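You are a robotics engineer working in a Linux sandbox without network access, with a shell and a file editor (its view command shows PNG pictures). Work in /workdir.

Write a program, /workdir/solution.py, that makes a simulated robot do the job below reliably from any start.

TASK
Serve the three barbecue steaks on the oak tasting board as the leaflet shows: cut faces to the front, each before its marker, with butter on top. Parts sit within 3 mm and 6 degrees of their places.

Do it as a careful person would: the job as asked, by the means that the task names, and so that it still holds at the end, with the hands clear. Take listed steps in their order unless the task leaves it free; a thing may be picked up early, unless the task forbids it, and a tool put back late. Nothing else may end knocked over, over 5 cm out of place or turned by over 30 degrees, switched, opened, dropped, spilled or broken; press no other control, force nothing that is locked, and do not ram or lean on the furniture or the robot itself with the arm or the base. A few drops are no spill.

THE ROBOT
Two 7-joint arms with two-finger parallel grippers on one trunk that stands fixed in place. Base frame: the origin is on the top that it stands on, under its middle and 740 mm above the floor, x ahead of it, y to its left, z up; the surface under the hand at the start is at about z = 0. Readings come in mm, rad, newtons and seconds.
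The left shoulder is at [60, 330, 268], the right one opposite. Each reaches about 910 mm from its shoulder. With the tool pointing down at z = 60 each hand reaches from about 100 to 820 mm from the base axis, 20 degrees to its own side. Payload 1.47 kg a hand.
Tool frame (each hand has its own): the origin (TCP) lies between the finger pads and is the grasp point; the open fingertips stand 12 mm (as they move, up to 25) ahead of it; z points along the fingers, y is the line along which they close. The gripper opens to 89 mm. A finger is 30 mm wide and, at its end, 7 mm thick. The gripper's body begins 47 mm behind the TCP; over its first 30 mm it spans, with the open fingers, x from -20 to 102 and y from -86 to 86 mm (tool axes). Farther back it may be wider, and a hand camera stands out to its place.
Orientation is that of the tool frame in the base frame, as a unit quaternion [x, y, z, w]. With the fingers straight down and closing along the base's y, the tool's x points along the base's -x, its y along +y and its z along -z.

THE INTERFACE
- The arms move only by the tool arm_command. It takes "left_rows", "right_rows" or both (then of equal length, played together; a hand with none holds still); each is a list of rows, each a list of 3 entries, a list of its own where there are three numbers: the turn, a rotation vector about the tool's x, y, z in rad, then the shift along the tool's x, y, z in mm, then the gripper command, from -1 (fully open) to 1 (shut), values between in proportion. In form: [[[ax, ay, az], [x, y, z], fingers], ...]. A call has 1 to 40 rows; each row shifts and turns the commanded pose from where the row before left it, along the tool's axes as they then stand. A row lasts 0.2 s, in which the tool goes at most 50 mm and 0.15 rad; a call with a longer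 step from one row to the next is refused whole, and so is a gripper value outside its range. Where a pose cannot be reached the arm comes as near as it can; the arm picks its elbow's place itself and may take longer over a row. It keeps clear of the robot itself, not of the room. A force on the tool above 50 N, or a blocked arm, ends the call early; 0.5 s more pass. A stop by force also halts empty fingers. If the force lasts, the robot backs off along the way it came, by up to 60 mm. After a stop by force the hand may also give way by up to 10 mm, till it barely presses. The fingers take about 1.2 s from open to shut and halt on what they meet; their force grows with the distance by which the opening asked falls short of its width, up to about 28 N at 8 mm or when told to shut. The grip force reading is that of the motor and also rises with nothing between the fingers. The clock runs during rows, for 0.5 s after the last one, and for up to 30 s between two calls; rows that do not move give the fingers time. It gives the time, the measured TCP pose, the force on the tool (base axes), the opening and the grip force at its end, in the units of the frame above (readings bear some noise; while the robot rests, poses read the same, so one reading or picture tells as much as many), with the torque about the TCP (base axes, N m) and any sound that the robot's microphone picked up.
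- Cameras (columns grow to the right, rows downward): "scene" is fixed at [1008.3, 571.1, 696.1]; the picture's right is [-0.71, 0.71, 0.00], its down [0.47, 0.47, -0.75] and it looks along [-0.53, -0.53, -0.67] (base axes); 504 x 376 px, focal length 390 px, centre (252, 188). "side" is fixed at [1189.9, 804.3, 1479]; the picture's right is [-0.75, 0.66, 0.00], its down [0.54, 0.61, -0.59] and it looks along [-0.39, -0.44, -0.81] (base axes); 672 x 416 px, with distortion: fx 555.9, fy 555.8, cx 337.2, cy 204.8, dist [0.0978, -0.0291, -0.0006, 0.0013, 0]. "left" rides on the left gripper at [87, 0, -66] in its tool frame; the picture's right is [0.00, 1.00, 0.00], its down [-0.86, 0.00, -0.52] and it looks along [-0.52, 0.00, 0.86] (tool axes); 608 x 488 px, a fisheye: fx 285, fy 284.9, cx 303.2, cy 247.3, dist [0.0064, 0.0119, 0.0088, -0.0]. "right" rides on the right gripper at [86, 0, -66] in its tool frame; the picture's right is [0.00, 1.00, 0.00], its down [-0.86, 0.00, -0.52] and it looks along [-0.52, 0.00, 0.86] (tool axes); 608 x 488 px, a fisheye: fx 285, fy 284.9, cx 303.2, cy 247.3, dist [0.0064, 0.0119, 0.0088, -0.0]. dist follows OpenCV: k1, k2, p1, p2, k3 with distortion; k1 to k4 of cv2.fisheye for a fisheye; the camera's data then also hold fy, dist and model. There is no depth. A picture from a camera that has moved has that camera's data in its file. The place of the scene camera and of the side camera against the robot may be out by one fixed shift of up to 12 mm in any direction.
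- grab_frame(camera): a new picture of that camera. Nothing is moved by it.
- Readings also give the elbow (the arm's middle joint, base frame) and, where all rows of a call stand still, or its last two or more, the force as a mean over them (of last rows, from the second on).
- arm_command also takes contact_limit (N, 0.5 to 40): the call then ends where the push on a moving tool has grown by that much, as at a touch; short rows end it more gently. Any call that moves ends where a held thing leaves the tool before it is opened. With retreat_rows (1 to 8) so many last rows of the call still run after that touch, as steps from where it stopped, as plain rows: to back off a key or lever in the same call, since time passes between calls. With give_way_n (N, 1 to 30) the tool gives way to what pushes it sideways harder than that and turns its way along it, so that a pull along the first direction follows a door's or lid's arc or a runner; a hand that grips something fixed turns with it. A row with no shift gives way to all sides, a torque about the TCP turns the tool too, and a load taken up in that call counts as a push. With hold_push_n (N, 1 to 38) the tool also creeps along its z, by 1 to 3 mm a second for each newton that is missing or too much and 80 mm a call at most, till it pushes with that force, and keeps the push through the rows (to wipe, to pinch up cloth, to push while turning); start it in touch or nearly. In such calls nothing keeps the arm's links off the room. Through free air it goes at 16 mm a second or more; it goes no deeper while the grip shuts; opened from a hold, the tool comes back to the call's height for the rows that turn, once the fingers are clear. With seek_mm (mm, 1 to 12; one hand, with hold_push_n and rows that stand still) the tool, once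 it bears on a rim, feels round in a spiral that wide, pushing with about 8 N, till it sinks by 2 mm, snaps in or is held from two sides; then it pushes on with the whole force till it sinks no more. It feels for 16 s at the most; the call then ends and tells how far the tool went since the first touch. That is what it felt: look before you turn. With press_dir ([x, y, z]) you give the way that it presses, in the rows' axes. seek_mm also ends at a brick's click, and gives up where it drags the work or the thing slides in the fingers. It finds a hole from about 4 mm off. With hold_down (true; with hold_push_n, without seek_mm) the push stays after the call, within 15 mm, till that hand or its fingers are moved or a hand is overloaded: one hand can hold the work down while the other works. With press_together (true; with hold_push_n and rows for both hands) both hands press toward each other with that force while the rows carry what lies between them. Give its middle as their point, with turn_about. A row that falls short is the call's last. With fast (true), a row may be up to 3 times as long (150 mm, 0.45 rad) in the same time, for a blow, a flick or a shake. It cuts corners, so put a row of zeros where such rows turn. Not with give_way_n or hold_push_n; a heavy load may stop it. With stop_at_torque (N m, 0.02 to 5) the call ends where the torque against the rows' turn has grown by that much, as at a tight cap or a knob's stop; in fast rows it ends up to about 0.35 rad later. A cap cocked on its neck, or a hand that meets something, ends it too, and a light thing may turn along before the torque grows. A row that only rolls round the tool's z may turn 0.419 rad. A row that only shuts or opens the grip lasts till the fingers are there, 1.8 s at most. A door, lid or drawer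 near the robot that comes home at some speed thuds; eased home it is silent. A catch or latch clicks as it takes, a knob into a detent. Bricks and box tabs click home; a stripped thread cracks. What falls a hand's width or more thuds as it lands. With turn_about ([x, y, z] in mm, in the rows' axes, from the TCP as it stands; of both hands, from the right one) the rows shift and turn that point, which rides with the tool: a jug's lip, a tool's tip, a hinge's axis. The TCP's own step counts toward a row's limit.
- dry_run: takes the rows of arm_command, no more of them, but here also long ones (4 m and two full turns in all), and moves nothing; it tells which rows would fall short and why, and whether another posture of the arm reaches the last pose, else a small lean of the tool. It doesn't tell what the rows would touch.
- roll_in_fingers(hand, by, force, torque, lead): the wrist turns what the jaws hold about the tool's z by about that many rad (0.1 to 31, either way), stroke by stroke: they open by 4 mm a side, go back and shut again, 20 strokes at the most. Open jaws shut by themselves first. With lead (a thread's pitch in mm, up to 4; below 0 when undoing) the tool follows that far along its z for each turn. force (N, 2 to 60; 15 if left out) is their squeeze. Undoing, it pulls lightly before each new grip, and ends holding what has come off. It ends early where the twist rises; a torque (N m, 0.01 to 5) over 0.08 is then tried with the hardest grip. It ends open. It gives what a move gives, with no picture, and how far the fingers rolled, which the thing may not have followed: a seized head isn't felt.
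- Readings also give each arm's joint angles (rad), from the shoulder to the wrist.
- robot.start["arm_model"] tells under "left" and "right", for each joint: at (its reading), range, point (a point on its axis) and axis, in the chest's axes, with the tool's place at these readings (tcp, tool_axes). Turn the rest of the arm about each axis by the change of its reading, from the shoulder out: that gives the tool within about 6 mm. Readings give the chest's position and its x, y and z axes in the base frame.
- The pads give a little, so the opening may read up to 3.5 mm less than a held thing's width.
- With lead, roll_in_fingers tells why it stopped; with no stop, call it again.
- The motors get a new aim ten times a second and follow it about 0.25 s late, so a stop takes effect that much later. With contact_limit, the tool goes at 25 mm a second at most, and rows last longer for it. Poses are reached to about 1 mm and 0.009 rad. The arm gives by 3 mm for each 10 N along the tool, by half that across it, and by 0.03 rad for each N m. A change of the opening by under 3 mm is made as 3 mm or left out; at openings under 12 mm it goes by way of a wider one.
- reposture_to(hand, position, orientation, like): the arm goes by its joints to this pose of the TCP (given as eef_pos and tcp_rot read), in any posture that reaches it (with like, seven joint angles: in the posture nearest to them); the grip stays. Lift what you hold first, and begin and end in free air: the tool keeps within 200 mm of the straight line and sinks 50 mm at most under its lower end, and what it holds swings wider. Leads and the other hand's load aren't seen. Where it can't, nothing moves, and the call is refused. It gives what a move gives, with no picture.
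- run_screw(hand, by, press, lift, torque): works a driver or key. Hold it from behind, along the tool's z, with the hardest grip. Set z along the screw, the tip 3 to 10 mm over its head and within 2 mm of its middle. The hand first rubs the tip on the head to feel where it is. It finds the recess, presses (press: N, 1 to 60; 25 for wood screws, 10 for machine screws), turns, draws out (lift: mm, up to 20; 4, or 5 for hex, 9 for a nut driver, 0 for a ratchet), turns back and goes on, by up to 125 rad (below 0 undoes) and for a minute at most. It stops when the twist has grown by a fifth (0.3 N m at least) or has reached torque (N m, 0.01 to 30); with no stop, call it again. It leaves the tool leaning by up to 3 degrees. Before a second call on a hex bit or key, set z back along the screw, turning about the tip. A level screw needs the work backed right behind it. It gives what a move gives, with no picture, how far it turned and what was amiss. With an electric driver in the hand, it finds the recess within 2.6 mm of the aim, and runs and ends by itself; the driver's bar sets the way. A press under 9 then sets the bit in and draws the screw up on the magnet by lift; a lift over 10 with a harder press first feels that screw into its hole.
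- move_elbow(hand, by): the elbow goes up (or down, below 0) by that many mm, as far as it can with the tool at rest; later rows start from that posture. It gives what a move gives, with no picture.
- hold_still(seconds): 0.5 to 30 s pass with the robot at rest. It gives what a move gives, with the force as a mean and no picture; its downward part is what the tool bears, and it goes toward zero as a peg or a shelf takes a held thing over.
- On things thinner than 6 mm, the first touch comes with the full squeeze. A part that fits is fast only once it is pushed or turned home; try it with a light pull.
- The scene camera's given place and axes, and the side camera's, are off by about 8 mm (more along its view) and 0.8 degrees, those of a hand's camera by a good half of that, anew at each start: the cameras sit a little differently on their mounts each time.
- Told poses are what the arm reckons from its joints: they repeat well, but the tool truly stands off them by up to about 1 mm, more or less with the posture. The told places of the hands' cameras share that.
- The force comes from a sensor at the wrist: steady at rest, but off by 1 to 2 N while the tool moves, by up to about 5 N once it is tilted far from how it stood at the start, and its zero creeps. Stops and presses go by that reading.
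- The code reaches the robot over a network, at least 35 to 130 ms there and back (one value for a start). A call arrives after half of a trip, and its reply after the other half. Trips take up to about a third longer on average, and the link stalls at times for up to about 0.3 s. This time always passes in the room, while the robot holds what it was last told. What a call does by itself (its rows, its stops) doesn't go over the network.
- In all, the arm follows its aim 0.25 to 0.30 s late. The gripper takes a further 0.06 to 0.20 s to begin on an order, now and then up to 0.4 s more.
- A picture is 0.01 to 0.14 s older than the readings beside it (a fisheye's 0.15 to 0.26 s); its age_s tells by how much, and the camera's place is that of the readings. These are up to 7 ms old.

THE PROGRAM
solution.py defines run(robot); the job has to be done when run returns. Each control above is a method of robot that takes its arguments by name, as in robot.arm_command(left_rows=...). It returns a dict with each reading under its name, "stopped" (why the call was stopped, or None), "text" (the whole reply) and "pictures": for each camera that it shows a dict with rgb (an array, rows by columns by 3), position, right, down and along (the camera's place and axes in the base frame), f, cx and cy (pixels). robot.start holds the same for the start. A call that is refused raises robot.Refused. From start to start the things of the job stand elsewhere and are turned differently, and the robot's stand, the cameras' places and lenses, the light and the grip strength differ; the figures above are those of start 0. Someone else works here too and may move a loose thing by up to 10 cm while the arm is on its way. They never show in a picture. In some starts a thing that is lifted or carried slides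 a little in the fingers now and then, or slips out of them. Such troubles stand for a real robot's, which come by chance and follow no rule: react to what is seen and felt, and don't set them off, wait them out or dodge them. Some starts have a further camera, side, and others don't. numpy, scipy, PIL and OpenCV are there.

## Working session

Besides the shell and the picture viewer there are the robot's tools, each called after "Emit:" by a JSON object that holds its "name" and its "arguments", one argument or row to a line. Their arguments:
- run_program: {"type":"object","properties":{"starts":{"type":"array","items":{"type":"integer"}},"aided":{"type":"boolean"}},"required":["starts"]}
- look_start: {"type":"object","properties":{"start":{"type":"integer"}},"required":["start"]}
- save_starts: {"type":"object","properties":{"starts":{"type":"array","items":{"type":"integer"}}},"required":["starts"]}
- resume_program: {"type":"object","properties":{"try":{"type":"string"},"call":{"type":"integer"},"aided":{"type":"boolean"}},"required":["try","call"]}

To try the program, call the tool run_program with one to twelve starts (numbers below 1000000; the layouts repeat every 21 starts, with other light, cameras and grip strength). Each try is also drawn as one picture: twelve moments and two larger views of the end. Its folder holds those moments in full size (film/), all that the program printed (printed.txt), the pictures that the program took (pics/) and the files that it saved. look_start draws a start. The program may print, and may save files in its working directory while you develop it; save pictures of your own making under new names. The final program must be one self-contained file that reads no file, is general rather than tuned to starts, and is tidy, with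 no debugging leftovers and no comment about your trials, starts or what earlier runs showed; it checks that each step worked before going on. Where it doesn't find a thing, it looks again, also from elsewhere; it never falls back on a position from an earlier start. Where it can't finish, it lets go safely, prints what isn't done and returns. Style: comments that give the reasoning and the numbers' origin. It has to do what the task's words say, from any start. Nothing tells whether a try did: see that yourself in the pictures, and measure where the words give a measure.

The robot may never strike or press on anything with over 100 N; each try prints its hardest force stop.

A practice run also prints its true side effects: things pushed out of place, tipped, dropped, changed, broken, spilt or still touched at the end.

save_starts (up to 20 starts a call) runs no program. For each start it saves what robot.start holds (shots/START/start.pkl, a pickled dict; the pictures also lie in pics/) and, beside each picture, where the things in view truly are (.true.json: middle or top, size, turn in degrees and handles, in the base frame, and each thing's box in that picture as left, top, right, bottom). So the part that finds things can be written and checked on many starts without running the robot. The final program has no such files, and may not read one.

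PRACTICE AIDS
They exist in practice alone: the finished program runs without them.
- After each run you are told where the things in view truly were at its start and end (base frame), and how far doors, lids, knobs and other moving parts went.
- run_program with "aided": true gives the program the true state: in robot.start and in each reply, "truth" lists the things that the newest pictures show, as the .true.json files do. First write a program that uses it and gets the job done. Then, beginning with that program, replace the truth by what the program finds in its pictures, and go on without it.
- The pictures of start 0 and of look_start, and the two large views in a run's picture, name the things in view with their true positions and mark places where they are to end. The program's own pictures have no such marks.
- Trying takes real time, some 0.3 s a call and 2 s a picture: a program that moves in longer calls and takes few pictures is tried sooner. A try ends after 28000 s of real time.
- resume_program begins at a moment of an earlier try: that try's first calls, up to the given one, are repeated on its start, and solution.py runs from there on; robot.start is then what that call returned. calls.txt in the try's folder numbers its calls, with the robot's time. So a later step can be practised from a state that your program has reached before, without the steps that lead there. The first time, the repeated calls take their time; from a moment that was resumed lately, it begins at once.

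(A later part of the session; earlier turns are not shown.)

```bash
cd /workdir && ls && wc -l src/*.py && cat build.py && cat src/a_base.py src/a_colours.py
```

```text
build.py
cal1.py
cal2.py
colfit.py
d1.py
devlib.py
devtail.py
dv.py
e1.py
e2.py
e3.py
e4.py
kin.py
mot.py
pics
rd.py
runs
s1.py
shapefit.py
shots
solution.py
src
start0
t1.py
t10.py
t11.py
t12.py
t13.py
t14.py
t15.py
t2.py
t20.py
t21.py
t22.py
t23.py
t24.py
t3.py
t4.py
t5.py
t6.py
t7.py
t8.py
t9.py
v
   83 src/a_base.py
   70 src/a_colours.py
  237 src/b_shapes.py
  230 src/c_vision.py
  223 src/d_arm.py
  240 src/e_search.py
  209 src/f_plan.py
  320 src/g_job.py
 1612 total
"""build.py dev|final: joins src/*.py into solution.py; final drops the log(...) statements."""
import sys,glob,ast
src=''.join(open(f).read() for f in sorted(glob.glob('/workdir/src/*.py')))
if sys.argv[1]=='dev': src+=open('/workdir/devtail.py').read()
else:
    drop=set()
    for n in ast.walk(ast.parse(src)):
        if isinstance(n,ast.Expr) and isinstance(n.value,ast.Call) and getattr(n.value.func,'id','')=='log': drop|=set(range(n.lineno,n.end_lineno+1))
    src=''.join(l for i,l in enumerate(src.splitlines(True),1) if i not in drop and not l.rstrip().endswith('# dev'))
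compile(src,'solution.py','exec'); open('/workdir/solution.py','w').write(src); print(len(src.splitlines()),'lines')
"""Serve three steaks on the oak tasting board as its leaflet shows.

Lengths are in mm, forces in N. A pose is a 4 x 4 matrix, in the base frame unless said otherwise.
"""
import itertools
from functools import lru_cache
from math import atan2, ceil, cos, degrees, pi, radians, sin

import cv2
import numpy as np
from numpy.linalg import inv, norm
from scipy.ndimage import binary_opening, gaussian_filter, gaussian_filter1d, label, maximum_filter
from scipy.optimize import least_squares
from scipy.spatial import ConvexHull
from scipy.spatial.distance import cdist
from scipy.spatial.transform import Rotation


class Trouble(Exception):
    """A step did not work out; the text says how."""


# ---------------------------------------------------------------- poses

X, Y, Z = np.eye(3)


def shift(x=0.0, y=0.0, z=0.0):
    pose = np.eye(4)
    pose[:3, 3] = x, y, z
    return pose


def turn(vector):
    pose = np.eye(4)
    pose[:3, :3] = cv2.Rodrigues(np.array(vector, float))[0]
    return pose


def about(axis, angle):
    """A turn by an angle in degrees."""
    return turn(np.asarray(axis) * radians(angle))


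def turn_of(pose):
    return Rotation.from_matrix(pose[:3, :3]).as_rotvec()


def moved(pose, points):
    return np.asarray(points) @ pose[:3, :3].T + pose[:3, 3]


def gap(a, b):
    """Distance and angle in degrees between two poses."""
    cosine = (np.sum(a[:3, :3] * b[:3, :3]) - 1) / 2
    return norm(a[:3, 3] - b[:3, 3]), degrees(np.arccos(np.clip(cosine, -1, 1)))


def between(a, b, share):
    step = inv(a) @ b
    return a @ shift(*step[:3, 3] * share) @ turn(turn_of(step) * share)


def swing(a, b):
    """The smallest turn, as a rotation vector, that takes direction a to direction b."""
    axis = np.cross(a, b)
    return axis * atan2(norm(axis), a @ b) / max(norm(axis), 1e-9)


def lean(pose):
    """Degrees between a pose's z axis and the vertical."""
    return degrees(np.arccos(np.clip(pose[2, 2], -1, 1)))


def wrapped(angle):
    return (angle + pi) % (2 * pi) - pi


def unit(vectors):
    return vectors / np.maximum(norm(vectors, axis=-1, keepdims=True), 1e-9)


DOWN = np.diag([-1.0, 1.0, -1.0, 1.0])  # fingers down, closing along y, camera looking along +x


# ---------------------------------------------------------------- colours

# How each material looks to a hand camera that is balanced to show the table as (150, 150, 150): its
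# spread in tone, then colours along the line from its shaded side to its lit or glossy one.
PALETTE = {
    "unknown": (0.30, (30, 25, 20), (120, 90, 70), (230, 220, 210)),
    "floor": (0.04, (85, 66, 40), (135, 112, 78), (165, 150, 125)),
    "table": (0.025, (97, 89, 78), (151, 152, 152), (185, 189, 195)),
    "hand": (0.06, (20, 18, 14), (38, 35, 30), (60, 58, 55)),
    "oak": (0.04, (113, 80, 50), (192, 149, 104), (200, 167, 135)),
    "pine": (0.03, (129, 109, 81), (198, 177, 142), (229, 211, 182)),
    "tray": (0.025, (160, 156, 148), (212, 214, 210), (250, 255, 255)),
    "paper": (0.04, (160, 156, 152), (205, 205, 205), (245, 245, 250)),
    "cloth": (0.07, (90, 30, 26), (150, 55, 55), (180, 90, 90)),
    "iron": (0.055, (12, 11, 9), (31, 31, 34), (54, 56, 63)),
    "crust": (0.075, (80, 42, 30), (101, 66, 54), (122, 104, 102)),
    "rare": (0.04, (130, 44, 41), (142, 57, 54), (142, 75, 68)),
    "medium": (0.03, (169, 101, 89), (184, 117, 105), (192, 133, 122)),
    "well": (0.025, (125, 100, 80), (140, 116, 97), (150, 128, 112)),
    "butter": (0.04, (150, 135, 73), (228, 228, 155), (232, 243, 195)),
    "red": (0.08, (95, 26, 18), (135, 50, 40), (185, 105, 95)),
    "pink": (0.04, (105, 58, 46), (138, 80, 70), (225, 152, 162)),
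    "brown": (0.04, (57, 39, 22), (90, 70, 50), (136, 114, 100)),
    "green": (0.06, (58, 70, 54), (76, 96, 82), (100, 135, 132)),
    "barbecue": (0.06, (71, 32, 23), (78, 44, 36), (170, 168, 178)),
    "white": (0.035, (139, 120, 90), (185, 175, 160), (255, 255, 255)),
    "chili": (0.04, (165, 100, 66), (208, 121, 70), (222, 134, 78)),
    "orange": (0.06, (145, 66, 30), (165, 98, 68), (210, 160, 135)),
    "cream": (0.025, (190, 172, 152), (225, 217, 198), (245, 244, 232)),
    "sauce": (0.055, (62, 35, 27), (59, 47, 44), (115, 113, 114)),
    "label": (0.07, (26, 46, 40), (41, 61, 54), (60, 88, 86)),
    "teal": (0.06, (36, 58, 52), (50, 88, 86), (75, 125, 130)),
    "walnut": (0.055, (54, 39, 30), (64, 53, 48), (90, 84, 82)),
    "bristle": (0.10, (103, 22, 13), (124, 35, 30), (160, 58, 55)),
    "handle": (0.035, (110, 86, 54), (140, 115, 78), (190, 165, 125)),
}
COLOUR = {name: index for index, name in enumerate(PALETTE)}
TONE_LOW, TONE_STEP, TONE_COUNT = map(np.array, ([-3, -0.9, -1.3], [0.125, 0.04, 0.04], [32, 64, 46]))
SHADE = np.array([-1, 0.1, -0.17])  # what shadow does to a tone: only the room's warm light is left


def tone(rgb):
    """Brightness, redness and blueness on log scales, so that a colour cast is the same shift for all."""
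    return np.log((np.asarray(rgb, np.float32) + 6) / 156) @ np.float32([[1 / 3, 1, 0], [1 / 3, -1, -1], [1 / 3, 0, 1]])


def tone_cell(tones):
    cells = np.clip((tones - TONE_LOW) / TONE_STEP + 0.5, 0, TONE_COUNT - 1).astype(int)
    return np.ravel_multi_index(np.moveaxis(cells, -1, 0), TONE_COUNT)


def likelihoods():
    """For each material and cell of tone, the log of how likely the material is to look so."""
    table = []
    for spread, *colours in PALETTE.values():
        a, b, c = tone(colours)
        line = np.vstack([np.linspace(a, b, 12), np.linspace(b, c, 12)])
        often = np.r_[np.linspace(0.5, 1.5, 12), np.linspace(1.5, 0.5, 12)] / len(line)
        counts = sum(np.bincount(tone_cell(line + depth * SHADE), share * often, TONE_COUNT.prod())
                     for depth, share in ((0, 0.62), (0.35, 0.2), (0.7, 0.12), (1.1, 0.06))).reshape(TONE_COUNT)
        width = np.array([min(0.12 + spread, 0.5), spread, spread]) / TONE_STEP
        table.append((0.85 * gaussian_filter(counts, width) + 0.15 * gaussian_filter(counts, 2 * width)).ravel())
    # Highlights, prints and blurred borders let any material look like anything now and then.
    return np.log(np.float32(table) + 0.1 * table[0] + 1e-6, dtype=np.float32)


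LIKELY = likelihoods()
TYPICAL = tone([colours[2] for colours in PALETTE.values()])
```

```bash
cd /workdir && cat src/b_shapes.py
```

```text
# ---------------------------------------------------------------- shapes

class Solid:
    """A convex piece of one colour. A patch is only colour on another piece and has no outline to trust."""

    def __init__(self, colour, *outlines, patch=False):
        self.colour, self.patch = COLOUR[colour], patch
        points = np.vstack(outlines)
        hull = ConvexHull(points)
        self.corners = points[hull.vertices]
        self.middle = (self.corners.min(0) + self.corners.max(0)) / 2
        self.radius = norm(self.corners - self.middle, axis=1).max()
        self.planes, plane_of = np.unique(hull.equations.round(5), axis=0, return_inverse=True)
        pairs = [(plane_of[i], plane_of[j], np.delete(hull.simplices[i], k))
                 for i, others in enumerate(hull.neighbors) for k, j in enumerate(others)
                 if plane_of[i] < plane_of[j]]
        self.sides = np.array([pair[:2] for pair in pairs])
        self.edges = points[np.array([pair[2] for pair in pairs])]
        self.triangles = points[hull.simplices]

    def outside(self, points):
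        """About how far points lie outside; negative within."""
        return (points @ self.planes[:, :3].T + self.planes[:, 3]).max(-1)

    def entry(self, eye, rays):
        """How far along each unit ray the piece begins; infinite for a miss."""
        slope = rays @ self.planes[:, :3].T
        crossing = -(self.planes[:, :3] @ eye + self.planes[:, 3]) / np.where(slope == 0, 1e-12, slope)
        near = np.where(slope < 0, crossing, -np.inf).max(1)
        far = np.where(slope >= 0, crossing, np.inf).min(1)
        return np.where((near < far) & (near > 0), near, np.inf)

    def outline(self, eye):
        """The edges between the faces that the eye sees and those that it does not."""
        seen = self.planes[:, :3] @ eye + self.planes[:, 3] > 0
        return self.edges[seen[self.sides[:, 0]] != seen[self.sides[:, 1]]]

    def creases(self, eye, up):
        """The sharp edges that the eye sees between a top and a wall, and for each the way down the wall."""
        normals = self.planes[self.sides, :3]
        seen = np.sum(normals * unit(eye - self.edges[:, :1]), axis=2).min(1) > 0.15
        rise = (normals[:, 0] - normals[:, 1]) @ up
        sharp = seen & (np.sum(normals[:, 0] * normals[:, 1], axis=1) < 0.3) & (abs(rise) > 0.6)
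        return self.edges[sharp], ((normals[:, 1] - normals[:, 0]) * np.sign(rise)[:, None])[sharp]

    def skin(self, spacing):
        """Points spread evenly over the surface."""
        a, b, c = self.triangles.transpose(1, 0, 2)
        area = np.cumsum(norm(np.cross(b - a, c - a), axis=1) / 2)
        count = ceil(area[-1] / spacing ** 2)
        pick = np.searchsorted(area, (np.arange(count) + 0.5) / count * area[-1])
        u, v = (np.arange(count) * np.array([[0.7549], [0.5698]]) + 0.5) % 1  # a low-discrepancy sequence
        u, v = np.where(u + v > 1, [1 - u, 1 - v], [u, v])
        return a[pick] + u[:, None] * (b - a)[pick] + v[:, None] * (c - a)[pick]


def circle(diameter, z, x=0, y=0):
    angles = np.arange(32) * pi / 16
    return np.c_[x + diameter / 2 * np.cos(angles), y + diameter / 2 * np.sin(angles), np.full(32, z)]


def oblong(width, length, z, radius=0, x=0, y=0):
    """A rectangle with rounded corners, anticlockwise."""
    arc = np.linspace(0, pi / 2, 5 if radius else 1)
    return np.array([[x + sx * (width / 2 - radius) + radius * cos(a + k * pi / 2),
                      y + sy * (length / 2 - radius) + radius * sin(a + k * pi / 2), z]
                     for k, (sx, sy) in enumerate([(1, 1), (-1, 1), (-1, -1), (1, -1)]) for a in arc])


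def block(colour, xs, ys, zs, **options):
    return Solid(colour, list(itertools.product(xs, ys, zs)), **options)


def turned(colour, *rings, **options):
    """A round piece from (z, diameter) pairs."""
    return Solid(colour, *[circle(diameter, z) for z, diameter in rings], **options)


def plate(colour, thickness, *levels):
    """A flat upright piece from (z, width) pairs."""
    return Solid(colour, *[oblong(width, thickness, z) for z, width in levels])


# Every shape has its origin in the middle of its foot, z up and its front toward -y. The sizes were
# measured by fitting these models to close pictures from the hand cameras.

def dish():
    return [Solid("iron", oblong(52.4, 86.2, 0, 4.5), oblong(56.1, 89.9, 1.2, 5.8), oblong(57.7, 91.5, 3.9, 5.8),
                  oblong(57.7, 91.5, 17.4, 5.8), oblong(56.6, 90.4, 17.9, 5.3))]


def steak(core):
    def section(y, width, top, slant=0):
        side = width / 2
        half = [(side - 6, 0), (side - 1.8, 1.8), (side, 6), (side, top - 6), (side - 1.8, top - 1.8), (side - 6, top)]
        return np.array([[sign * x, y + slant * z, z] for x, z in half for sign in (1, -1)])

    face = section(-36.2, 43.6, 28.2, 0.73)
    inner = face.mean(0) + (face - face.mean(0)) * 0.72
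    return [Solid("crust", face, section(15, 43.6, 28.2), section(28.8, 37.4, 27.4), section(34.4, 27, 25.7),
                  section(36.2, 19, 22.8)),
            Solid(core, inner, inner - 0.2 * Y, patch=True)]


def butter():
    return [turned("butter", (0, 23.7), (12, 23.7))]


def marker(colour):
    return [plate(colour, 3.9, (36.5, 23.6), (39.6, 42.5), (42.6, 45.6), (60.8, 45.6), (63, 43.6), (64, 39.2)),
            plate(colour, 3.9, (0, 19.8), (3, 23.6), (37, 23.6))]


def dip(cup, filling):
    return [turned(cup, (9.5, 36), (12.5, 43.8), (32, 43.8)), turned(cup, (0, 32.5), (1.8, 36), (9.5, 36)),
            turned(filling, (32, 36), (32.2, 36), patch=True)]


def bottle():
    return [Solid("sauce", oblong(47, 23, 0, 6), oblong(53, 29, 1.4, 8), oblong(55.4, 31.3, 4.7, 9),
                  oblong(55.4, 31.3, 90.4, 9), circle(20, 113.5)),
            turned("sauce", (113.5, 20), (120.6, 20)), turned("teal", (120.6, 25.6), (138, 25.6)),
            block("label", (-21, 21), (-15.8, 15.8), (22, 82), patch=True),
            block("orange", (-21, 21), (-15.9, 15.9), (40, 62), patch=True)]


def mill():
    return [turned("walnut", (0, 37), (2.5, 41.8), (16.5, 41.8), (49, 32.9)),
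            turned("walnut", (49, 32.9), (74, 39.8), (77, 26)),
            turned("walnut", (77, 26), (84, 38.4), (98.4, 38.4), (105.6, 23)), turned("walnut", (105.6, 7), (113.3, 7))]


def brush():
    return [turned("bristle", (97, 14.7), (114, 22), (125.5, 22.3), (129, 16.8)), turned("white", (83, 14.7), (97, 14.7)),
            turned("handle", (0, 8.5), (1.8, 11.8), (83, 11.8))]


def gripper(opening):
    """The hand in its tool frame: pads first, then links and body, last what its own camera never sees."""
    tip, inner = fingertip(opening), opening / 2
    pads, links = [], []
    for side in (1, -1):
        pads += [block("hand", (-15.5, 15.5), (side * inner, side * (inner + 7.5)), (tip - 9, tip)),
                 block("hand", (-15.5, 15.5), (side * inner, side * (inner + 14)), (tip - 46, tip - 8))]
        corners = [(inner, tip - 40), (inner + 18, tip - 38), (inner + 44, tip - 66), (inner + 44, tip - 80),
                   (40, -100), (0, -60), (inner, tip - 52)]
        links.append(Solid("hand", [(x, side * y, z) for x in (-17, 17) for y, z in corners]))
    body = Solid("hand", oblong(42, 104, -48), oblong(76, 104, -85), oblong(76, 90, -140))
    stalk = Solid("hand", oblong(30, 24, -85, x=85), oblong(30, 24, -145, x=25))
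    return pads + links + [body, stalk, block("hand", (73, 113), (-20, 20), (-96, -56)),
                           block("hand", (-54, 0), (-25, 25), (-115, -72)), turned("hand", (-300, 100), (-140, 100))]


def fingertip(opening):
    """How far the fingertips stand ahead of the tool's origin."""
    return np.sqrt(55 ** 2 - (opening / 2 - 9) ** 2) - 30


BOARD_TOP = 22
COLUMNS = (-122, -42, 38)
# Rims of the board's pockets, as they lie in its top; the front of the board is toward -y.
RIMS = [rim for x in COLUMNS for rim in (oblong(59.6, 93.6, BOARD_TOP, 0, x, 12), oblong(25.3, 5.3, BOARD_TOP, 0, x, 86),
                                         circle(37.7, BOARD_TOP, x, -74))]
RIMS += [oblong(57.7, 33.6, BOARD_TOP, 0, 124, 72), circle(43.6, BOARD_TOP, 124, 0), circle(13.6, BOARD_TOP, 124, -68)]


class Shape:
    """Convex pieces in one frame, with points on their common surface."""

    def __init__(self, solids, rims=()):
        self.solids, self.rims = solids, rims
        self.bulk = [solid for solid in solids if not solid.patch]
        self.corners = np.vstack([solid.corners for solid in self.bulk])
        self.low, self.high = self.corners.min(0), self.corners.max(0)
        self.middle = (self.low + self.high) / 2
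        self.radius = norm(self.corners - self.middle, axis=1).max()
        self.spacing = max(2.5, self.radius / 7)
        self.skin, self.normals, self.colours = self.sample(self.spacing)

    def sample(self, spacing):
        """Points on the surface with their normals and colours."""
        points = [solid.skin(spacing) for solid in self.bulk]
        normals = np.vstack([solid.planes[(p @ solid.planes[:, :3].T + solid.planes[:, 3]).argmax(1), :3]
                             for solid, p in zip(self.bulk, points)])
        colours = np.repeat([solid.colour for solid in self.bulk], [len(p) for p in points])
        points = np.vstack(points)
        for solid in self.solids:
            if solid.patch:
                colours[solid.outside(points) < 0.3] = solid.colour
        bare = self.outside(points + 0.2 * normals) > 0
        return points[bare], normals[bare], colours[bare]

    def outside(self, points):
        return np.min([solid.outside(points) for solid in self.bulk], axis=0)


class Thing:
    """A rigid thing and where it is believed to be."""

    def __init__(self, name, shape, pose=None):
        self.name, self.shape, self.pose = name, shape, pose

    @property
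    def centre(self):
        return moved(self.pose, self.shape.middle)

    def outside(self, points):
        return self.shape.outside(moved(inv(self.pose), points))


@lru_cache(maxsize=None)
def hand_shape(opening, seen=False):
    return Shape(gripper(opening)[:7 if seen else None])


def slab(colour, outline, low, high):
    """A thing that is known only by its outline from above."""
    levels = [np.c_[outline[:, :2], np.full(len(outline), z)] for z in (low, high)]
    return Thing(colour, Shape([Solid(colour, *levels)]), np.eye(4))


def board():
    return [block("oak", (-165, 165), (-105, 105), (0, BOARD_TOP))]


def pine_tray():
    return [block("pine", (-119.4, 119.4), (-149.5, 149.5), (0, 8.8)), block("pine", (-110, 110), (103.3, 126.7), (8.8, 25))]


def white_tray():
    return [block("tray", (-119.4, 119.4), (-149.5, 149.5), (0, 8.8)), block("tray", (64, 96), (89, 121), (8.8, 35))]


def leaflet():
    return [Solid("paper", oblong(420, 2, 0), oblong(420, 2, 283, y=147))]
```

```bash
cd /workdir && cat src/c_vision.py
```

```text
# ---------------------------------------------------------------- pictures

COARSE = 3  # pictures are searched at a third of their resolution


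class View:
    """A picture from a hand's fisheye camera, with the tool's pose at that moment."""

    def __init__(self, picture, arm):
        self.rgb = np.asarray(picture["rgb"], np.uint8)
        self.size = np.array(self.rgb.shape[1::-1])
        self.focal = np.array([picture["f"], picture.get("fy", picture["f"])])
        self.centre = np.array([picture["cx"], picture["cy"]])
        self.dist = picture["dist"]
        self.arm, self.tool = arm, arm.pose
        self.hand = Thing("hand", hand_shape(round(arm.opening), seen=True), arm.pose)
        self.coarse = cv2.blur(self.rgb, (COARSE, COARSE))[1::COARSE, 1::COARSE]

    @property
    def eye(self):
        return self.tool @ self.arm.mount

    def bend(self, angle):
        square, (k1, k2, k3, k4) = angle * angle, self.dist
        return 1 + square * (k1 + square * (k2 + square * (k3 + square * k4)))

    def pixels(self, local):
        off_axis = np.hypot(local[..., 0], local[..., 1]) + 1e-9
        angle = np.arctan2(off_axis, local[..., 2])
        return local[..., :2] * (angle * self.bend(angle) / off_axis)[..., None] * self.focal + self.centre

    def project(self, points):
        return self.pixels(moved(inv(self.eye), points))

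    def inside(self, pixels):
        """Which pixels lie within the lens's circle and above the gripper's body, which fills the lowest rows."""
        return ((pixels > 5) & (pixels < self.size - [6, 68])).all(-1) & (norm(pixels - self.centre, axis=-1) < 1.05 * self.focal[0])

    def cell(self, pixels):
        """The index of the coarse cell for each pixel."""
        column, row = np.moveaxis((np.clip(pixels, 0, self.size - 3) + 0.5).astype(int) // COARSE, -1, 0)
        return row * self.coarse.shape[1] + column

    def balance(self, things):
        """Finds the picture's colour cast as the commonest misfit of the large surfaces."""
        points = np.mgrid[150:710:12, -700:700:12, 0:1].reshape(3, -1).T
        points = points[self.inside(self.project(points))]
        _, _, colours = first_hits(self.eye[:3, 3], points, [self.hand] + things)
        large = np.isin(colours, [COLOUR[name] for name in ("table", "oak", "pine", "tray")])
        misfit = tone(self.coarse.reshape(-1, 3)[self.cell(self.project(points[large]))]) - TYPICAL[colours[large]]
        scaled = misfit / [0.3, 0.04, 0.04]
        near = np.exp(-0.5 * cdist(scaled[::8], scaled, "sqeuclidean"))
        # The table is grey and everything else here is warmer, so bluer misfits get the benefit of doubt.
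        best = (near.sum(1) * np.exp(3 * (misfit[::8, 2] - misfit[::8, 1]))).argmax()
        self.cast = near[best] @ misfit / near[best].sum()
        self.codes = self.encode(self.coarse).ravel()

    def encode(self, rgb):
        """Cells of balanced tone. Red is the first channel to overflow, which must not turn white into cyan."""
        tones = tone(rgb) - self.cast
        full = rgb[..., 0] > 248
        tones[full] = np.clip(tones[full], [-9, 0, -9], [9, 9, 0])
        return tone_cell(tones)

    def expect(self, things):
        """Sets, for each coarse cell, how far off the known things are and how well they explain it."""
        pixels = np.stack(np.meshgrid(*[np.arange(1, n, COARSE) for n in self.size]), -1).reshape(-1, 2)
        bent = norm((pixels - self.centre) / self.focal, axis=1) + 1e-9
        angle = bent / self.bend(bent / self.bend(bent))
        local = np.c_[(pixels - self.centre) / self.focal * (np.sin(angle) / bent)[:, None], np.cos(angle)]
        self.depth, _, colours = first_hits(self.eye[:3, 3], moved(self.eye, local), [self.hand] + things)
        # The leaflet shows pictures of the very things that are looked for, and the cloth has their red.
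        self.depth[~self.inside(pixels) | np.isin(colours, [COLOUR["paper"], COLOUR["cloth"]])] = 0
        self.background = np.logaddexp(LIKELY[colours, self.codes], LIKELY[COLOUR["unknown"], self.codes] - 1)


def first_hits(eye, points, things):
    """For the ray through each point: how far it goes, and the thing (by index) and colour that it meets."""
    rays = unit(points - eye)
    nearest, who, colour = np.full(len(rays), np.inf), np.full(len(rays), -1), np.full(len(rays), COLOUR["floor"])

    def passing(centre, radius, among):
        along = rays[among] @ (centre - eye)
        return among[(norm(centre - eye) ** 2 - along ** 2 < radius ** 2) & (along > -radius)]

    for index, thing in enumerate(things):
        near = passing(thing.centre, thing.shape.radius, np.arange(len(rays)))
        for solid in thing.shape.solids if len(near) else ():
            close = passing(moved(thing.pose, solid.middle), solid.radius, near)
            if len(close):
                distance = solid.entry((eye - thing.pose[:3, 3]) @ thing.pose[:3, :3], rays[close] @ thing.pose[:3, :3])
                first = distance < nearest[close]
                nearest[close[first]], who[close[first]], colour[close[first]] = distance[first], index, solid.colour
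    return nearest, who, colour


def paint(shape, poses, views):
    """For each pose: how much better than the background the shape explains its pixels, and their number."""
    merit, area = np.zeros((2, len(poses)))
    for view in views:
        local = inv(view.eye) @ poses
        turns = local[:, :3, :3].transpose(0, 2, 1)
        points = shape.skin @ turns + local[:, None, :3, 3]
        facing = -np.sum(points * (shape.normals @ turns), axis=2)
        pose, point = np.nonzero(facing > 0)
        distance, cells = norm(points[pose, point], axis=1), view.cell(view.pixels(points[pose, point]))
        size = facing[pose, point] / distance ** 3 * (distance < view.depth[cells] + 8) * (shape.spacing * view.focal[0]) ** 2
        odds = np.clip(LIKELY[shape.colours[point], view.codes[cells]] - view.background[cells], -3, 3)
        merit += np.bincount(pose, size * odds, len(poses))
        area += np.bincount(pose, size, len(poses))
    return merit, area


class Edges:
    """Points about 3 pixels apart on the edges that a thing should show in a view."""

    def __init__(self, thing, view, others):
        self.view, eye, shape = view, view.eye[:3, 3], thing.shape
        local_eye = moved(inv(thing.pose), eye)
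        if shape.rims:
            # Of a board, only the edges of its top face: those at its foot are blurred by shadows.
            loops = [oblong(*np.ptp(shape.corners, axis=0)[:2], BOARD_TOP)] + [rim[::-1] for rim in shape.rims]
            lines = np.vstack([np.stack([loop, np.roll(loop, -1, 0)], 1) for loop in loops])
            pieces = [(lines, np.cross(lines[:, 1] - lines[:, 0], Z), True)]
        else:
            pieces = [(*solid.creases(local_eye, thing.pose[2, :3]), True) for solid in shape.bulk]
            for solid in shape.bulk:
                lines = solid.outline(local_eye)
                pieces.append((lines, lines[:, 0] - solid.middle, False))
        lines, outward = (np.vstack([piece[k] for piece in pieces]) for k in (0, 1))
        crease = np.repeat([piece[2] for piece in pieces], [len(piece[0]) for piece in pieces])
        across = np.cross(lines[:, 1] - lines[:, 0], lines[:, 0] - local_eye)
        lengths = norm(across, axis=1) / norm(lines.mean(1) - local_eye, axis=1) ** 2 * view.focal[0]
        ends = np.cumsum(np.r_[0, lengths])
        stations = np.arange(1.5, ends[-1], max(3, ends[-1] / 500))
        line = np.searchsorted(ends, stations) - 1
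        share = ((stations - ends[line]) / lengths[line])[:, None]
        points = moved(thing.pose, lines[line, 0] * (1 - share) + lines[line, 1] * share)
        normals = unit(across * np.sign((across * outward).sum(1))[:, None])[line] @ thing.pose[:3, :3].T
        pixels = view.project(points)
        steps = view.project(points + normals) - pixels
        scale = norm(steps, axis=1)  # pixels for each mm
        scene = [thing, view.hand] + [other for other in others if other is not thing]
        margin = normals * (1.5 / scale)[:, None]
        depth, who, colour = first_hits(eye, np.vstack([points - margin, points + margin]), scene)
        (owner, behind), (inner, outer) = np.split(who, 2), np.split(colour, 2)
        foremost = np.minimum(*np.split(depth, 2)) > norm(points - eye, axis=1) - 6 - 8 / scale
        keep = view.inside(pixels) & (owner == 0) & (behind != 1) & foremost & ((inner != outer) | crease[line])
        self.points, self.normals, self.pixels, self.scale = points[keep], normals[keep], pixels[keep], scale[keep]
        self.directions, self.inner, self.outer = unit(steps[keep]), inner[keep], outer[keep]
        self.hidden = np.sum(view.inside(pixels) & (owner > 1))

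    def search(self, reach):
        """Looks across each edge for the picture's own; sets where it is (mm outward) and how clear."""
        offsets = np.arange(-reach - 4, reach + 4.1, 0.5)
        along = self.directions[:, None, ::-1] * [1, -1]
        line = self.pixels[:, None] + offsets[:, None] * self.directions[:, None]
        profile = np.mean([cv2.remap(self.view.rgb, np.float32(line + side * along), None, cv2.INTER_CUBIC)
                           for side in (-1, 0, 1)], axis=0)
        slope = gaussian_filter1d(profile, 1.2, axis=1, order=1) * 2
        # A wall is darker than the top beside it; any other edge has the thing's colour on its inner side.
        crease = (self.inner == self.outer)[:, None]
        strength = np.where(crease, -slope.sum(2) / 1.73, norm(slope, axis=2))
        codes = self.view.encode(profile)
        own = np.tanh((LIKELY[self.inner[:, None], codes] - LIKELY[self.outer[:, None], codes]) / 3)
        own = gaussian_filter1d(own, 1.5, axis=1)
        fitting = np.where(crease, 1, np.clip(0.4 + np.roll(own, 5, 1) - np.roll(own, -5, 1), 0.05, 1))
        peak = (strength >= np.roll(strength, 1, 1)) & (strength > np.roll(strength, -1, 1)) & (abs(offsets) <= reach)
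        merit = peak * np.sqrt(np.maximum(strength, 0)) * fitting * np.exp(-0.5 * (offsets / reach) ** 2)
        best, rows = merit[:, 1:-1].argmax(1) + 1, np.arange(len(merit))
        a, b, c = (strength[rows, best + k] for k in (-1, 0, 1))
        self.found = (offsets[best] + 0.25 * np.clip((a - c) / np.minimum(a - 2 * b + c, -1e-6), -2, 2)) / self.scale
        self.weight = np.clip((b * peak[rows, best] - 3) / 10, 0, 1) * fitting[rows, best]


def fit(thing, views, others, slack, reaches=(6, 4, 2.5, 2), frame=None):
    """Moves a thing till its edges lie on those in the views; gives the share of them that do.

    slack is how far its pose may be out, along (mm) and about (degrees) the axes of frame.
    """
    frame = shift(*thing.centre) if frame is None else frame
    start, change = thing.pose, np.zeros(6)
    stiffness = np.diag(1 / np.r_[slack[:3], np.radians(slack[3:])] ** 2)
    share = 0
    for reach in reaches:
        edges = [Edges(thing, view, others) for view in views]
        hidden, edges = sum(e.hidden for e in edges), [e for e in edges if len(e.points)]
        if not edges:
            return 0
        for e in edges:
            e.search(reach)
        points, normals, scale, found, weight = (np.concatenate([getattr(e, name) for e in edges])
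                                                 for name in ("points", "normals", "scale", "found", "weight"))
        normals = normals @ frame[:3, :3]
        arms = moved(inv(frame), points) - change[:3]
        slopes = np.c_[normals, np.cross(arms, normals)] * scale[:, None]
        step = np.zeros(6)
        for width in (reach, reach / 2, reach / 4, reach / 4):
            miss = found * scale - slopes @ step
            trust = weight / (1 + (miss / width) ** 2)
            step = np.linalg.solve(slopes.T * trust @ slopes + stiffness,
                                   slopes.T * trust @ (found * scale) - stiffness @ change)
        change = np.r_[change[:3] + step[:3], turn_of(turn(step[3:]) @ turn(change[3:]))]
        thing.pose = frame @ shift(*change[:3]) @ turn(change[3:]) @ inv(frame) @ start
        share = np.sum(weight * np.exp(-miss ** 2)) / (len(miss) + hidden / 3 + 10)  # a glimpse proves little
    return share


def calibrate(arm, views, board, others):
    """Finds how a hand's camera sits from views of the board at several turns of the wrist."""
    seen = []
    for view in views:
        copy = Thing("board", board.shape, board.pose)
        share = fit(copy, [view], others, (8, 8, 6, 1, 1, 1), (12, 9, 6, 4, 3, 2, 2))
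        seen.append((view.tool, inv(view.eye) @ copy.pose, share))

    def misses(x):
        mount, pose = MOUNT @ shift(*x[:3]) @ turn(x[3:6]), board.pose @ shift(*x[6:9]) @ turn(x[9:])
        errors = [inv(pose) @ tool @ mount @ relative for tool, relative, _ in seen]
        # The joints place the tool within 0.4 mm; the board lies flat on the top, which is at z = 0.
        return np.concatenate([np.r_[e[:3, 3] / [0.4, 0.4, 0.4], turn_of(e) / 0.004] for e in errors]
                              + [[pose[2, 3] / 0.5], pose[2, :2] / 0.004, x[:3] / 10, x[3:6] / 0.02])

    result = least_squares(misses, np.zeros(12), x_scale="jac")
    x = result.x
    arm.mount = MOUNT @ shift(*x[:3]) @ turn(x[3:6])
    board.pose = board.pose @ shift(*x[6:9]) @ turn(x[9:])
    return min(share for _, _, share in seen) > 0.4 and abs(result.fun).max() < 6
```

```bash
cd /workdir && cat src/d_arm.py
```

```text
# ---------------------------------------------------------------- the arms

OPEN = 89.0
# The camera on its stalk as the robot's description gives it; the survey finds how it really sits.
MOUNT = shift(86.6, 0, -66) @ about(Y, -31.2) @ about(Z, 90)
# The upper arm is about 47 mm thick round these points (along it, toward the other arm): it bulges at the shoulder.
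UPPER_ARM = np.array([(along, share * min(72, 115 - 0.39 * along)) for along in range(0, 291, 14) for share in (0, 0.5, 1)])


class Arm:
    """One arm with its gripper and camera."""

    def __init__(self, robot, side):
        self.robot, self.side = robot, side
        self.sign = 1 if side == "left" else -1
        self.model = {key: np.array(value, float) for key, value in robot.start["arm_model"][side].items()}
        self.chest = shift(*robot.start["chest position"])
        self.chest[:3, :3] = np.transpose(robot.start["chest axes"])
        self.shoulder = moved(self.chest, self.model["point"][0])
        self.home = shift(430, 470 * self.sign, 310) @ turn(Z * (self.bearing([430, 470 * self.sign]) + pi)) @ DOWN
        self.mount = MOUNT
        self.asked = OPEN
        self.load, self.held = None, None  # the part in the fingers and its pose in the tool's frame
        self.fence = np.array([[0, 0, 1e4]])  # points near the shoulder that the upper arm has to keep off
        self.solved = {}
        self.note(robot.start)
        self.aim, self.readings = self.pose, 1

    def note(self, reply):
        self.pose = shift(*reply[self.side + "_eef_pos"])
        self.pose[:3, :3] = Rotation.from_quat(reply[self.side + "_tcp_rot"]).as_matrix()
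        self.joints = np.array(reply[self.side + "_joint angles"])
        self.force = np.array(reply[self.side + "_wrist_force"])  # dev
        self.opening = reply[self.side + "_opening"]
        self.squeeze = reply[self.side + "_finger_force"]  # dev
        self.stopped = reply["stopped"]
        if self.load:
            self.load.pose = self.pose @ self.held

    def track(self, reply):
        """Rows add to the commanded pose, which is not told; it is estimated as a running mean of the readings,
        because the joints stick a few tenths of a mm off it at random."""
        self.note(reply)
        self.readings = 1 if self.stopped or gap(self.aim, self.pose)[0] > 3 else min(self.readings + 1, 5)
        self.aim = between(self.aim, self.pose, 1 / self.readings)

    def bearing(self, place):
        return atan2(place[1] - self.shoulder[1], place[0] - self.shoulder[0])

    def chain(self, joints):
        """The tool's pose, and a point and direction of each joint's axis."""
        frame, points, axes = self.chest, [], []
        for angle, point, axis in zip(joints - self.model["at"], self.model["point"], self.model["axis"]):
            points.append(moved(frame, point))
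            axes.append(frame[:3, :3] @ axis)
            link = turn(axis * angle)
            link[:3, 3] = point - link[:3, :3] @ point
            frame = frame @ link
        tool = shift(*self.model["tcp"])
        tool[:3, :3] = self.model["tool_axes"].T
        return frame @ tool, np.array(points), np.array(axes)

    def posture(self, pose):
        """Joint angles for a pose, or None where it is out of reach."""
        key = tuple(np.round(np.r_[pose[:3, 3] / 6, pose[:3, 2] * 50]))
        if key not in self.solved:
            self.solved[key] = self.reach_for(pose[:3, 3], pose[:3, 2])
        if self.solved[key] is None:
            return None
        joints, tool = self.solved[key]
        roll = atan2(pose[:3, 0] @ tool[:3, 1], pose[:3, 0] @ tool[:3, 0])
        way = np.sign(self.model["axis"][6] @ self.model["tool_axes"][2])
        return np.r_[joints[:6], wrapped(roll * way)]

    def reach_for(self, place, direction):
        """Damped least squares on the joints that set the tool's place and direction. The elbow is kept high, and
        turned a little inward as the arm stretches, which lifts the upper arm's bulge off the leaflet's corner."""
        free = [0, 1, 3, 4, 5]
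        joints = np.array([-self.sign * self.bearing(place), 0, 0, 2, 0, 1.2, 0])
        for _ in range(30):
            joints[2] = -0.5 * max(joints[1], 0)
            tool, points, axes = self.chain(joints)
            miss = np.r_[place - tool[:3, 3], 200 * (direction - tool[:3, 2])]
            if norm(miss) < 1:
                low, high = self.model["range"].T
                # The arm is straight with its wrist 649 mm from the shoulder; the wrist flips where joint 6 is zero.
                easy = norm(points[4] - self.shoulder) < 638 and joints[5] > 0.25
                return (joints, tool) if easy and np.all((joints > low + 0.15) & (joints < high - 0.15)) else None
            slope = np.c_[np.cross(axes, tool[:3, 3] - points), 200 * np.cross(axes, tool[:3, 2])]
            slope[1] -= 0.5 * slope[2] * (joints[1] > 0)
            step = np.linalg.solve(slope[free] @ slope[free].T + 100 * np.eye(5), slope[free] @ miss)
            joints[free] += step * min(1, 0.5 / norm(step))
        return None

    def elbow_room(self, joints):
        """How far the upper arm stays from the fence."""
        _, points, axes = self.chain(joints)
        inward = -axes[1] * np.sign(axes[1, 1]) * self.sign
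        return cdist(points[0] + UPPER_ARM @ [unit(points[2] - points[0]), inward], self.fence).min() - 47

    def reaches(self, pose, back=0.9):
        """Whether a pose is in easy reach. The last joint ends at 3.05 rad, the other arm needs its room, and the
        upper arm may lean only so many rad toward the wall behind the robot."""
        joints = self.posture(pose)
        return (joints is not None and abs(joints[6]) < 2.75 and self.sign * pose[1, 3] > -290 and joints[1] > -back
                and (joints[1] < 0.3 or self.elbow_room(joints) > 3))

    def drift(self, joints, poses):
        """The joint angles at the end of a way, as the robot finds them: by the least change at each step."""
        for pose in poses:
            for _ in range(2):
                tool, points, axes = self.chain(joints)
                slope = np.c_[np.cross(axes, tool[:3, 3] - points), 1000 * axes]
                miss = np.r_[pose[:3, 3] - tool[:3, 3], 1000 * turn_of(pose @ inv(tool))]
                joints = joints + slope @ np.linalg.solve(slope.T @ slope + 100 * np.eye(6), miss)
        return joints

    def line(self, start, end):
        """Poses about 10 mm apart from here to a pose, turning the way round that the last joint allows."""
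        tilts = [swing(-Z, pose[:3, 2]) for pose in (start, end)]
        level = [turn(-tilt) @ pose @ DOWN for tilt, pose in zip(tilts, (start, end))]
        yaws = [atan2(pose[1, 0], pose[0, 0]) for pose in level]
        expected = self.sign * (self.posture(end)[6] - self.joints[6]) + self.bearing(end[:3, 3]) - self.bearing(start[:3, 3])
        spin = expected + wrapped(yaws[1] - yaws[0] - expected)
        way, tip = end[:3, 3] - start[:3, 3], tilts[1] - tilts[0]
        count = 2 + int(max(norm(way) / 10, np.hypot(spin, norm(tip)) / 0.08))
        return np.array([shift(*start[:3, 3] + s * way) @ turn(tilts[0] + s * tip) @ turn(Z * (yaws[0] + s * spin)) @ DOWN
                         for s in np.linspace(0, 1, count)])

    @staticmethod
    def paced(way, pace):
        """The poses of the rows along a way, at so many mm and at most 8 degrees a row."""
        steps = np.array([gap(a, b) for a, b in zip(way, way[1:])])
        effort = np.cumsum(np.r_[0, (steps / [pace, 8]).max(1) + 1e-6])
        if effort[-1] < 0.005:
            return []
        # Fast moves speed up and slow down over two rows, so that nothing is jerked in the fingers.
        top = 3 if pace > 5 else 1
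        count = ceil(effort[-1]) + top - 1
        speeds = np.minimum(np.minimum(np.arange(count) + 1, count - np.arange(count)), top)
        stations = np.interp(np.cumsum(speeds) / speeds.sum() * effort[-1], effort, np.arange(len(way))) - 1e-9
        return [between(way[int(s)], way[int(s) + 1], s % 1) for s in stations]

    def row(self, step):
        return [turn_of(step).tolist(), step[:3, 3].tolist(), float(1 - 2 * self.asked / OPEN)]

    def play(self, poses, **options):
        """Runs one row for each pose; False if the robot stopped on the way."""
        for first in range(0, len(poses), 40):
            part = poses[first:first + 40]
            rows = [self.row(inv(a) @ b) for a, b in zip([self.aim] + part, part)]
            reply = self.robot.arm_command(**{self.side + "_rows": rows}, **options)
            self.aim = part[-1]
            self.track(reply)
            if self.stopped:
                return False
        return True

    def fly(self, poses):
        """Plays rows that lead through free air."""
        if not self.play(poses):
            raise Trouble(f"the {self.side} arm {self.stopped}")

    def glide(self, goal, pace):
        """A short straight move."""
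        self.fly(self.paced([self.aim, goal], pace))

    def rise(self, height):
        """Lifts the tool, at first very gently."""
        self.fly([shift(z=z) @ self.aim for z in (1, 3, 7, *range(13, ceil(height), 10), height)])

    def feel(self, depth, force, step):
        """Goes down in rows of so many mm and stops at a touch; True if there was none."""
        count = max(1, ceil(abs(depth) / step))
        return self.play([shift(z=-depth * k / count) @ self.aim for k in range(1, count + 1)], contact_limit=force)

    def seek(self, radius):
        """Has the robot feel round for a hole under what it holds."""
        self.track(self.robot.arm_command(**{self.side + "_rows": [self.row(np.eye(4))] * 3}, hold_push_n=6,
                                          seek_mm=radius, press_dir=(-self.pose[2, :3]).tolist()))
        self.aim, self.readings = self.pose, 1

    def trim(self, goal, point, within):
        """Nudges the tool till the readings put a point that rides on it over where it is at the goal."""
        for _ in range(4):
            miss = (moved(goal, point) - moved(self.pose, point)) * [1, 1, 0]
            if norm(miss) < within:
                break
            self.glide(shift(*0.75 * miss) @ self.aim, 5)

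    def grip(self, width):
        self.asked = width
        self.play([self.aim] * 3)

    def picture(self):
        # A fisheye picture is up to 0.26 s old, so the arm has to have rested that long.
        self.note(self.robot.hold_still(seconds=0.5))
        return View(self.robot.grab_frame(camera=self.side)["pictures"][self.side], self)

    def reposture(self, pose, joints):
        self.note(self.robot.reposture_to(hand=self.side, position=pose[:3, 3].tolist(), like=joints.tolist(),
                                          orientation=Rotation.from_matrix(pose[:3, :3]).as_quat().tolist()))
        self.aim, self.readings = self.pose if self.stopped else pose, 1
        if self.stopped:
            raise Trouble(f"the {self.side} arm {self.stopped}")

    def travel(self, up, across, down):
        """Plays three stretches of rows. The elbow wanders on the way, so it is set halfway across, if need be, to
        arrive in the planned posture; in small steps, because the tool sags while the joints turn."""
        half = len(across) // 2
        before, after = up + across[:half], across[half:] + down
        if after:
            middle = (before or [self.aim])[-1]
            wanted = self.drift(self.posture(after[-1]), after[-2::-1] + [middle])
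            change = abs(wanted - self.drift(self.joints, before))[2]
            if change > 0.2:
                self.fly(before)
                before = []
                for joints in np.linspace(self.joints, wanted, ceil(change / 0.3) + 1)[1:]:
                    self.reposture(middle, joints)
        self.fly(before + after)
```

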